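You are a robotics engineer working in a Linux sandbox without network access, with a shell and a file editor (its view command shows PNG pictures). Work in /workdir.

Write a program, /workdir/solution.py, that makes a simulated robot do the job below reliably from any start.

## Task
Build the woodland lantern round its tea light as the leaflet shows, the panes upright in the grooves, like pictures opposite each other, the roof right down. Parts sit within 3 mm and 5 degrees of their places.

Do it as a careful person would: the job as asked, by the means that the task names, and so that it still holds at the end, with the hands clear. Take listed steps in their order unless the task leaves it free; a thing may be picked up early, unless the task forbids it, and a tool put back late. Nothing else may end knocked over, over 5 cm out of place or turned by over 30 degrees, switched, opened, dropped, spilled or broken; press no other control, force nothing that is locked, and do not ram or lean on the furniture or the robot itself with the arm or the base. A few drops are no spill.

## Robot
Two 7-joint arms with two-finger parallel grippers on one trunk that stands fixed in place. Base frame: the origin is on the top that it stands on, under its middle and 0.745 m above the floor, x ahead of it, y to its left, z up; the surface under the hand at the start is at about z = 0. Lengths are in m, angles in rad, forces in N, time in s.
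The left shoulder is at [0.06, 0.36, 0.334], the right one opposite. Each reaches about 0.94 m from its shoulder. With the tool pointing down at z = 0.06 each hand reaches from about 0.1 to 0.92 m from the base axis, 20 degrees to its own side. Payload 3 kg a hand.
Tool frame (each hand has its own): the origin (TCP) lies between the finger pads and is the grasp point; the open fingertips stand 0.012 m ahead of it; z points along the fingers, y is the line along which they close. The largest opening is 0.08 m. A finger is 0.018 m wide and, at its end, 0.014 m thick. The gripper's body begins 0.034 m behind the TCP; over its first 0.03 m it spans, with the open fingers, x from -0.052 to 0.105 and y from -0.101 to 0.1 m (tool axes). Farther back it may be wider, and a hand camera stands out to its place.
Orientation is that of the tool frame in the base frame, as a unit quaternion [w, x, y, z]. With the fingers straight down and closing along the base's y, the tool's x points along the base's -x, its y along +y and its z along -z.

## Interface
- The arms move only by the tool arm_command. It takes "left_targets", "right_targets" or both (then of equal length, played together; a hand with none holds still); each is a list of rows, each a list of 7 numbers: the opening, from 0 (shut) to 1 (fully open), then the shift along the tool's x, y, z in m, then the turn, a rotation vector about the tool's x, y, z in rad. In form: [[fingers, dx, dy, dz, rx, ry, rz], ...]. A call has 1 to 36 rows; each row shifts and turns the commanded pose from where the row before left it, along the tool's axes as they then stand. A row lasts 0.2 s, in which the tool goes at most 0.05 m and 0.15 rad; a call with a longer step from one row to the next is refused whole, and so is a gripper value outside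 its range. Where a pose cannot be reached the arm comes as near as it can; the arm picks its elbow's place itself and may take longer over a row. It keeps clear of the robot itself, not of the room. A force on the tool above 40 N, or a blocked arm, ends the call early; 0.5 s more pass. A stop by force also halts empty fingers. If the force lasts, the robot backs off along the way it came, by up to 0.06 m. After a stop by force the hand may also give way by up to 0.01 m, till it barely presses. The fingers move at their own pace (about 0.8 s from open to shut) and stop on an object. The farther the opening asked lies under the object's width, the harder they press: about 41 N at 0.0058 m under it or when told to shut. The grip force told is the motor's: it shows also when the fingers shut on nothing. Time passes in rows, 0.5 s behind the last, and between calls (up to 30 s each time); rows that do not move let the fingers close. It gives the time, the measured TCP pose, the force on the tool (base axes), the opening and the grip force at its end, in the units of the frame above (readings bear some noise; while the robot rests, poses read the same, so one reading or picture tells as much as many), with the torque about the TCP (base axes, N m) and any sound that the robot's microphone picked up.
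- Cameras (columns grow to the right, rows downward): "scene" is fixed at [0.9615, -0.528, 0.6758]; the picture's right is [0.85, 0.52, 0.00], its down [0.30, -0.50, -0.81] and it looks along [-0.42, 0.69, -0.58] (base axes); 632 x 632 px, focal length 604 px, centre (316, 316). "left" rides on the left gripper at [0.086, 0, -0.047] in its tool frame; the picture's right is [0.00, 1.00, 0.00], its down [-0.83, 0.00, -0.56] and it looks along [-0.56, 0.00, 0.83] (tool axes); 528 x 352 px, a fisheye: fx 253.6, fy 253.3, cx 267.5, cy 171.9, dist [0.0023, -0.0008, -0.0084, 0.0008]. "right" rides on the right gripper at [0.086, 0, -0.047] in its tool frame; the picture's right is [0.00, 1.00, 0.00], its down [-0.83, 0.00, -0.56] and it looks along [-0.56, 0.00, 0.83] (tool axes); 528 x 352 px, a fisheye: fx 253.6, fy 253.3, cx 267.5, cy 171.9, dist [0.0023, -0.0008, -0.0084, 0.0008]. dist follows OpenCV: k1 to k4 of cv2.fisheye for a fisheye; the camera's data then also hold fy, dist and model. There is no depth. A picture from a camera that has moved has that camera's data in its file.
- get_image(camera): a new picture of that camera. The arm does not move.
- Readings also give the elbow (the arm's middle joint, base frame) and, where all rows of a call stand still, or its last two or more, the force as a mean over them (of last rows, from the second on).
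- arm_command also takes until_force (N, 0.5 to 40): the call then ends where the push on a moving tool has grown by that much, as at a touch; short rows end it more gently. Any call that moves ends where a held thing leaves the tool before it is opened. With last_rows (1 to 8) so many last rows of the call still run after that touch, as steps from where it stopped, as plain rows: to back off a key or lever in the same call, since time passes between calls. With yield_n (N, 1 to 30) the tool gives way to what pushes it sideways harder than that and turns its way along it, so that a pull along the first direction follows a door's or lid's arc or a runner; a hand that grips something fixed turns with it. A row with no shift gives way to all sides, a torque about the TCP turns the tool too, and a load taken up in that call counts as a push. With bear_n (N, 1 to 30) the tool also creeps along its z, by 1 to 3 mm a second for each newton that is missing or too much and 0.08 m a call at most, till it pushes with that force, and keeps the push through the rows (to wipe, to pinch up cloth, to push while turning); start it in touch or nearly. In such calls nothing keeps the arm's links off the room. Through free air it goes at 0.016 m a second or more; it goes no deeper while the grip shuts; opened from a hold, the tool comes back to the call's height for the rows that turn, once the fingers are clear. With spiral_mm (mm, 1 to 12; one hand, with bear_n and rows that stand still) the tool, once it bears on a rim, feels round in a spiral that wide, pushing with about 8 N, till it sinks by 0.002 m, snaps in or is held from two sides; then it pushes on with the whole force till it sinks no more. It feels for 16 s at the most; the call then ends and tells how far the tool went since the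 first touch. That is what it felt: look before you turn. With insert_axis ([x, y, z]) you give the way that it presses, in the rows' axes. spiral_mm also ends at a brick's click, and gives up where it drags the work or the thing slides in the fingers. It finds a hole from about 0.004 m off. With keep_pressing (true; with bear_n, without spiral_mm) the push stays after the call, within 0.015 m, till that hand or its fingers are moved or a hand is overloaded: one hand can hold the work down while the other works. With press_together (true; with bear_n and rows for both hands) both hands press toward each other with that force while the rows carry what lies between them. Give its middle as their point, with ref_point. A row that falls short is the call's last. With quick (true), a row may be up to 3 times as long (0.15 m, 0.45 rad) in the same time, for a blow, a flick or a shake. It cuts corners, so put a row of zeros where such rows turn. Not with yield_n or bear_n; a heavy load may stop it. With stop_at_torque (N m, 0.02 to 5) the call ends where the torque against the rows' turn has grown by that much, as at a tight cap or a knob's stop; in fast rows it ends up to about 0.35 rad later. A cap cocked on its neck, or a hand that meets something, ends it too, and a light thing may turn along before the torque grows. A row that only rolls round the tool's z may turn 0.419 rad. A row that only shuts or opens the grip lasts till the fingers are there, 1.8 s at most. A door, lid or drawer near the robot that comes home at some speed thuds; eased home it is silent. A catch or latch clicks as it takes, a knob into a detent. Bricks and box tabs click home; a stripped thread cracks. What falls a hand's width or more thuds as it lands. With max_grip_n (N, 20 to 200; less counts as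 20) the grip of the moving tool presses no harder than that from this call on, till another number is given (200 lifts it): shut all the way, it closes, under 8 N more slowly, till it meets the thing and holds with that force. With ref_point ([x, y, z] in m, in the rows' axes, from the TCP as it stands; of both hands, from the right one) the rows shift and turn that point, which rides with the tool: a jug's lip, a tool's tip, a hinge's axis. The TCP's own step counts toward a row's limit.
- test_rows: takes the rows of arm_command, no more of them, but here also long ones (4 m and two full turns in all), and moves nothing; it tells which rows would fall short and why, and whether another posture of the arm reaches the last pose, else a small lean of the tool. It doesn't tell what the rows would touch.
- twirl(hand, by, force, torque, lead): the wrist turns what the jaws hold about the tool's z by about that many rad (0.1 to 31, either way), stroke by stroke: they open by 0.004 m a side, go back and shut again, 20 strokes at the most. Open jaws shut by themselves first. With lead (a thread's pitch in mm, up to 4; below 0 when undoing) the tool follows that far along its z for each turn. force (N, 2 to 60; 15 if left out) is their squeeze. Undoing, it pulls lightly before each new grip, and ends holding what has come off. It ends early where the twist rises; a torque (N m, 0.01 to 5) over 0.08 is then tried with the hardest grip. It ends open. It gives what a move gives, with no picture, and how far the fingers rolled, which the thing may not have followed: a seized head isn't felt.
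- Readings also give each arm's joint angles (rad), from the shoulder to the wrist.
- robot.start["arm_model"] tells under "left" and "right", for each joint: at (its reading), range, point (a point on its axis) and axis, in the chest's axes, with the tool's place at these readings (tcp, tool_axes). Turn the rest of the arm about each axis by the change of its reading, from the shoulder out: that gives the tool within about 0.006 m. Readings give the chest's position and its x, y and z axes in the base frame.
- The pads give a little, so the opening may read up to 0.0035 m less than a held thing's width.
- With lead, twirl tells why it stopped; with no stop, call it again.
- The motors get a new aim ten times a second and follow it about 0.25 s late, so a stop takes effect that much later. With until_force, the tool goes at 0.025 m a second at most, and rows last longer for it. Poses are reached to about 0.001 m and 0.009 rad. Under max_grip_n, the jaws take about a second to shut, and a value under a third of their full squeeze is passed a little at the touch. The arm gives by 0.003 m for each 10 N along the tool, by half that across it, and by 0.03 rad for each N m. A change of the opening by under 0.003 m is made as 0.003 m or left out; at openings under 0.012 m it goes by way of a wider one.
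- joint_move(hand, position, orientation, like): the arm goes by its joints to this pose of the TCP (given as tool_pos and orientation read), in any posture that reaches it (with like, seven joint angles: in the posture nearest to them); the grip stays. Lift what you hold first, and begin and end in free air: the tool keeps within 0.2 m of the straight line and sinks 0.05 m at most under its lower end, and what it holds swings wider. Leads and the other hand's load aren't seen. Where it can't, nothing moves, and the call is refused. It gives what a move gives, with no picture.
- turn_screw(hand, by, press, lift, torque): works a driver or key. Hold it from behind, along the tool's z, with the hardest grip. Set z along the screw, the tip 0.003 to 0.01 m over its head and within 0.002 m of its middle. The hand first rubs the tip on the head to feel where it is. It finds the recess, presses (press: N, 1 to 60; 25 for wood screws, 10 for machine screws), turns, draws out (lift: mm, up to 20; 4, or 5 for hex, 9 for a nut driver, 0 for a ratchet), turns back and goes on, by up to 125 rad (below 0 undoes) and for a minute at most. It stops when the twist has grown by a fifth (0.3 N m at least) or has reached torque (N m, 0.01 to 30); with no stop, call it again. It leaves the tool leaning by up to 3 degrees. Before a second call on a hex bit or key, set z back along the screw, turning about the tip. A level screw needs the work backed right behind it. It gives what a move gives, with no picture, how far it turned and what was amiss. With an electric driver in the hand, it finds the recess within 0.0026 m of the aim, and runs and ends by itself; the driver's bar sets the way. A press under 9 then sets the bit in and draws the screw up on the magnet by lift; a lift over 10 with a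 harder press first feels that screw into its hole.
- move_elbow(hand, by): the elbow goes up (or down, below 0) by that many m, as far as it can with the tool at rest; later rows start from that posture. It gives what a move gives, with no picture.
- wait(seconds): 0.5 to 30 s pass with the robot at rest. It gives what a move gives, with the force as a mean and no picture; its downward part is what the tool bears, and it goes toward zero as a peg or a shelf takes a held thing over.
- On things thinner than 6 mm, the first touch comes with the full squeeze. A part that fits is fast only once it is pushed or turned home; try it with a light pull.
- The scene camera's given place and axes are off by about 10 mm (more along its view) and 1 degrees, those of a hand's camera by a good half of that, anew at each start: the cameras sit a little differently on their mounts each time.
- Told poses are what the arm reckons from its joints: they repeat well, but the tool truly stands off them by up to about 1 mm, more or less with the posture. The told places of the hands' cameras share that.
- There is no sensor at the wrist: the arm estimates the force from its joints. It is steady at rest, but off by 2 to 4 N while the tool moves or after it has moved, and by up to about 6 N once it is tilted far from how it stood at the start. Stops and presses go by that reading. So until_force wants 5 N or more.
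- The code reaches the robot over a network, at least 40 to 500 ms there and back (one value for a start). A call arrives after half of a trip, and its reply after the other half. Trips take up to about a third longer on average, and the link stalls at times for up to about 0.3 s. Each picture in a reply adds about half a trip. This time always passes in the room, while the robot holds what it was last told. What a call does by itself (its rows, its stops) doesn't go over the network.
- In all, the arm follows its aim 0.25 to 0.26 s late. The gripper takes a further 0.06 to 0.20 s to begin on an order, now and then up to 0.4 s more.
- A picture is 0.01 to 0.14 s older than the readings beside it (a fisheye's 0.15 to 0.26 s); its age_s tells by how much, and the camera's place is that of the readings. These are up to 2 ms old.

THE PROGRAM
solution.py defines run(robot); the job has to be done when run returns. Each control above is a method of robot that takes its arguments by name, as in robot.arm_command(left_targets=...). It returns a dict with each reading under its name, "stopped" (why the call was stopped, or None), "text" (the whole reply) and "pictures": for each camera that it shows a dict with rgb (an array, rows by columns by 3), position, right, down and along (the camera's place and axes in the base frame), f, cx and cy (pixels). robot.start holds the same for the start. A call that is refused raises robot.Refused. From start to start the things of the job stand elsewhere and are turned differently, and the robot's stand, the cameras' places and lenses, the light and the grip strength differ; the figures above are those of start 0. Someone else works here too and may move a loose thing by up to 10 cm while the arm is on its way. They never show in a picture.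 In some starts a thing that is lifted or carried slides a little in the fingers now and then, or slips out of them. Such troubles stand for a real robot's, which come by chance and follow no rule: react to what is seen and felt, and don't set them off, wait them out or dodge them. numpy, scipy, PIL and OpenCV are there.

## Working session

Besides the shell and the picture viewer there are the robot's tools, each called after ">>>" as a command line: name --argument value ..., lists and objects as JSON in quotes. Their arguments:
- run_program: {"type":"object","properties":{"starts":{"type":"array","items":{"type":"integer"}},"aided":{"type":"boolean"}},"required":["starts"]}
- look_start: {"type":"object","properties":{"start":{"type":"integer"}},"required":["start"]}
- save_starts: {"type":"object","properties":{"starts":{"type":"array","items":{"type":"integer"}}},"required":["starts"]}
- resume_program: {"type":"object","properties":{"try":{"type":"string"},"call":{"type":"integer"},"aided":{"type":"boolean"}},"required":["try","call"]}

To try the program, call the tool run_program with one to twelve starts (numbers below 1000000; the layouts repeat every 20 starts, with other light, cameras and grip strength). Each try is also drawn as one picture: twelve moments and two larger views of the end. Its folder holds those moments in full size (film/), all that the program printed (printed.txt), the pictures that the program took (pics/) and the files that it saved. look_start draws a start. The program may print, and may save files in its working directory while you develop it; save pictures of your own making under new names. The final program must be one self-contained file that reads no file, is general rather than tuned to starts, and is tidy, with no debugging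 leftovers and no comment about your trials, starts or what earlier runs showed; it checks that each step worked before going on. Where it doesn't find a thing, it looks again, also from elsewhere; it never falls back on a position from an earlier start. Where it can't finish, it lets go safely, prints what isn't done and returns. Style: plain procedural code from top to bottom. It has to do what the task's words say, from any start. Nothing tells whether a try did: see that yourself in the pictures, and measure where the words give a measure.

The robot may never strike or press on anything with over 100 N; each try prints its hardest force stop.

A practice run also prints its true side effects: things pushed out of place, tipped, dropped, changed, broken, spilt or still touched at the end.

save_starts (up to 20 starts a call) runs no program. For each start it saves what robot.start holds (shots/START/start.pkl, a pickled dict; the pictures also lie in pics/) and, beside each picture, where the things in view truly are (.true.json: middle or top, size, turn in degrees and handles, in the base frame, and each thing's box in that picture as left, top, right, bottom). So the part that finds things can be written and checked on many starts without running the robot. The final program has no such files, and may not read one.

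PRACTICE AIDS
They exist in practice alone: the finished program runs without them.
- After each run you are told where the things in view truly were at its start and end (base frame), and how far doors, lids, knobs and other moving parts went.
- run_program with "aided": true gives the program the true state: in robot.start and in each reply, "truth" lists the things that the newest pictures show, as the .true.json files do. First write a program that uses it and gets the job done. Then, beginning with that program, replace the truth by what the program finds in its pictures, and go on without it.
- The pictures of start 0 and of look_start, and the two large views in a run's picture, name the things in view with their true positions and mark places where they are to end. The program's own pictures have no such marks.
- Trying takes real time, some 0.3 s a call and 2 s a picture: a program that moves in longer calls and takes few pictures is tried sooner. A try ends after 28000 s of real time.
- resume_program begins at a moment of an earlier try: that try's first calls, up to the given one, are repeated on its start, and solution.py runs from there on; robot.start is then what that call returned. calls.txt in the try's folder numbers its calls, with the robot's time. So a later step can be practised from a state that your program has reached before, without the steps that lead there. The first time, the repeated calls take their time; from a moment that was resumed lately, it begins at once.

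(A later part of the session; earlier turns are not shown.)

View /workdir/pics/a.png

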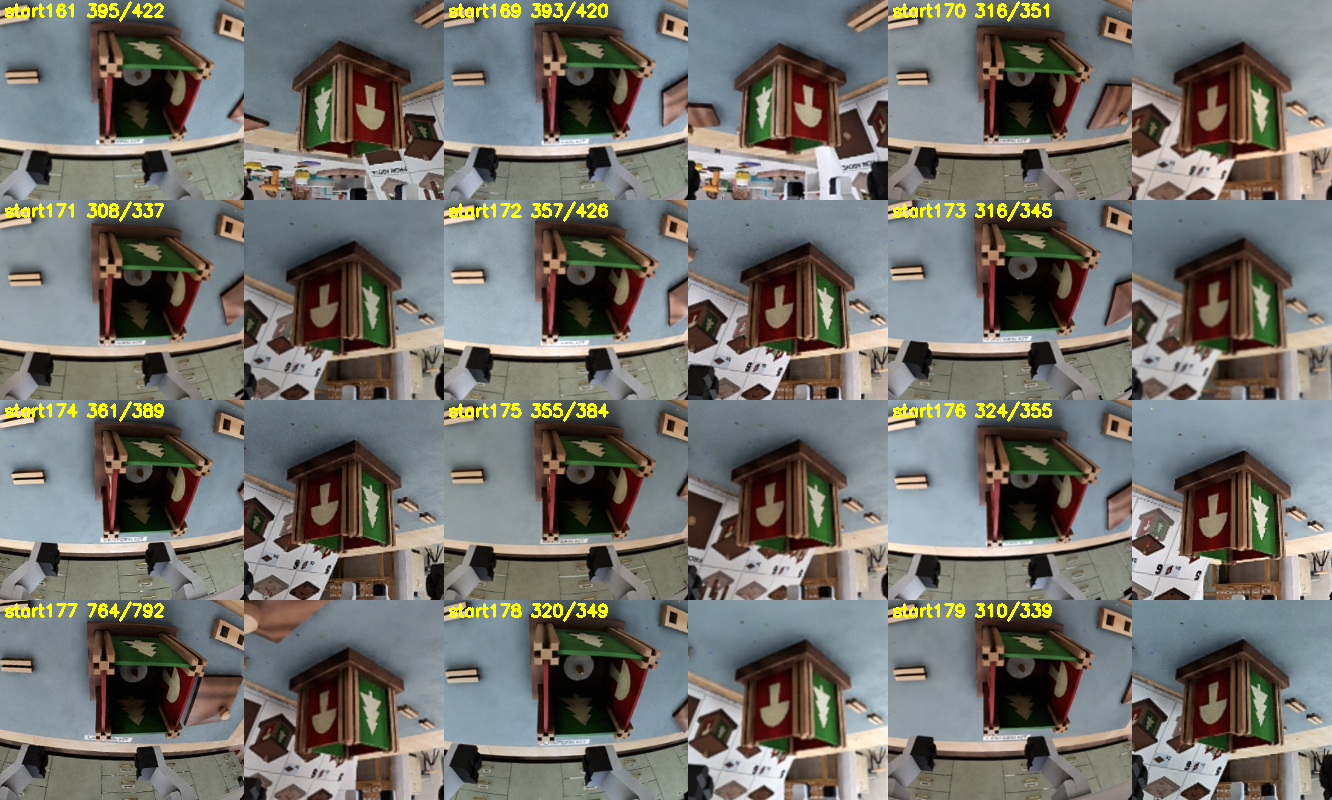

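View /workdir/runs/045_start177/film.png

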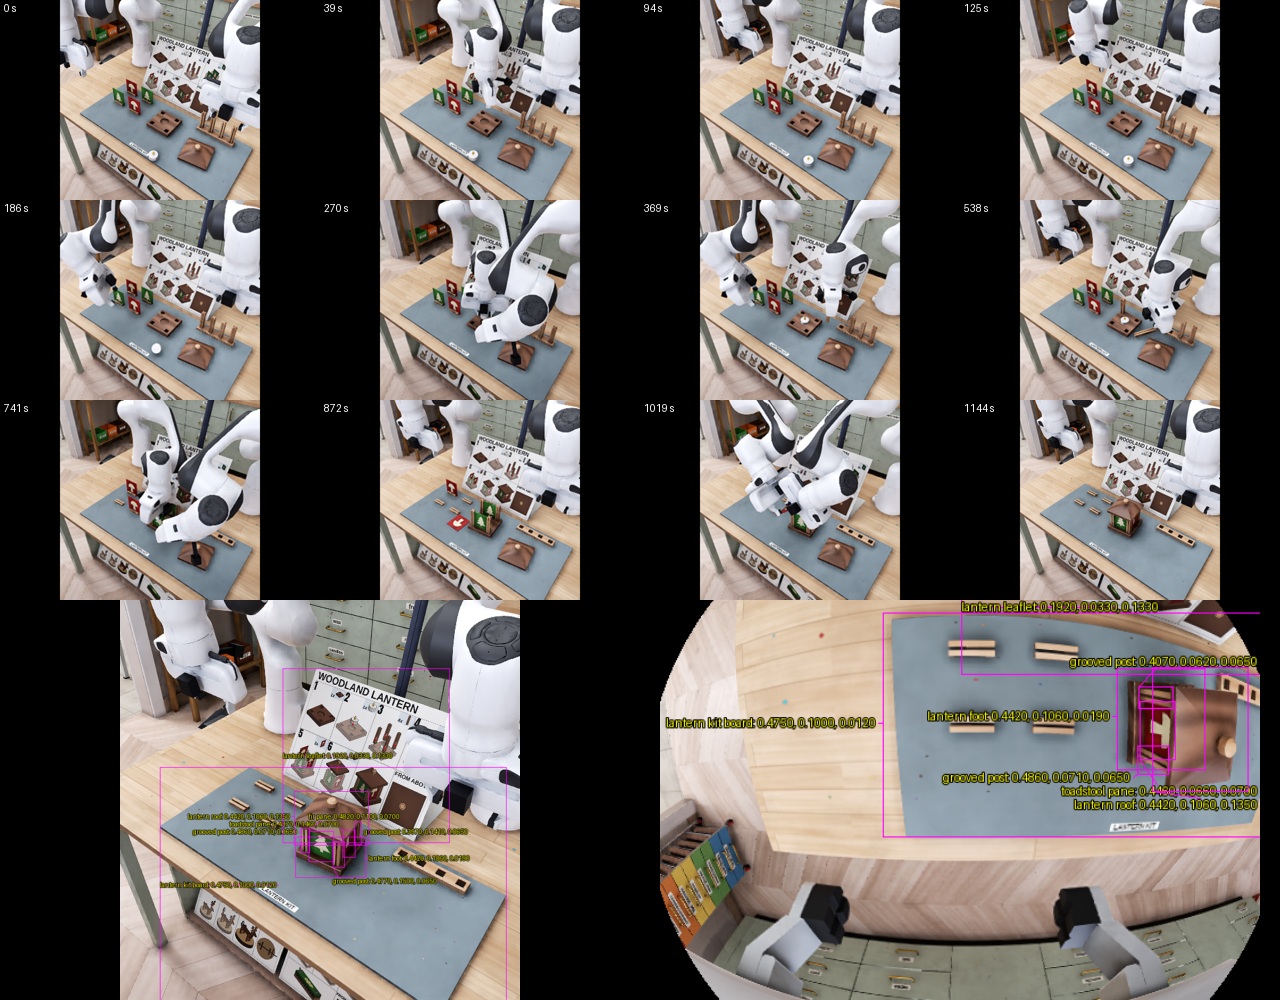

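```bash
cd /workdir; cmp solution.py dev/final_v3.py && echo "identical to the version tried on 160-179"; python3 -m py_compile solution.py && echo compiles; grep -n -i -E "note\(|pickle|open\(|truth|imwrite|debug|trial|TODO|_REC" solution.py || echo "no leftovers"; grep -n "print(" solution.py; awk 'length>120' solution.py | wc -l; rm -rf __pycache__; cat runs/04[45]_*/printed.txt | sed -E 's/stopped in row.*held thing left the tool.*/slipped/; s/it slipped from the fingers./slipped/' | sort | uniq -c
```

```text
identical to the version tried on 160-179
compiles
no leftovers
1482:            print(f"Setback with the {cell.current.name if cell.current else 'kit'}: {trouble}.")
1497:        print("The lantern is built.")
1499:        print(f"Stopped: {trouble}. Not built in: {', '.join(name for name, _ in steps_left(cell)) or 'nothing'}.")
0
      1 Setback with the fir pane: slipped
      4 Setback with the post: slipped
      1 Setback with the roof: slipped
      2 Setback with the tea light: it is not where it was seen.
      3 Setback with the tea light: slipped
      1 Setback with the toadstool pane: it has to be set down in the open and gripped anew.
      3 Setback with the toadstool pane: slipped
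      1 Setback with the toadstool pane: there is no room to grip it.
     20 The lantern is built.
```

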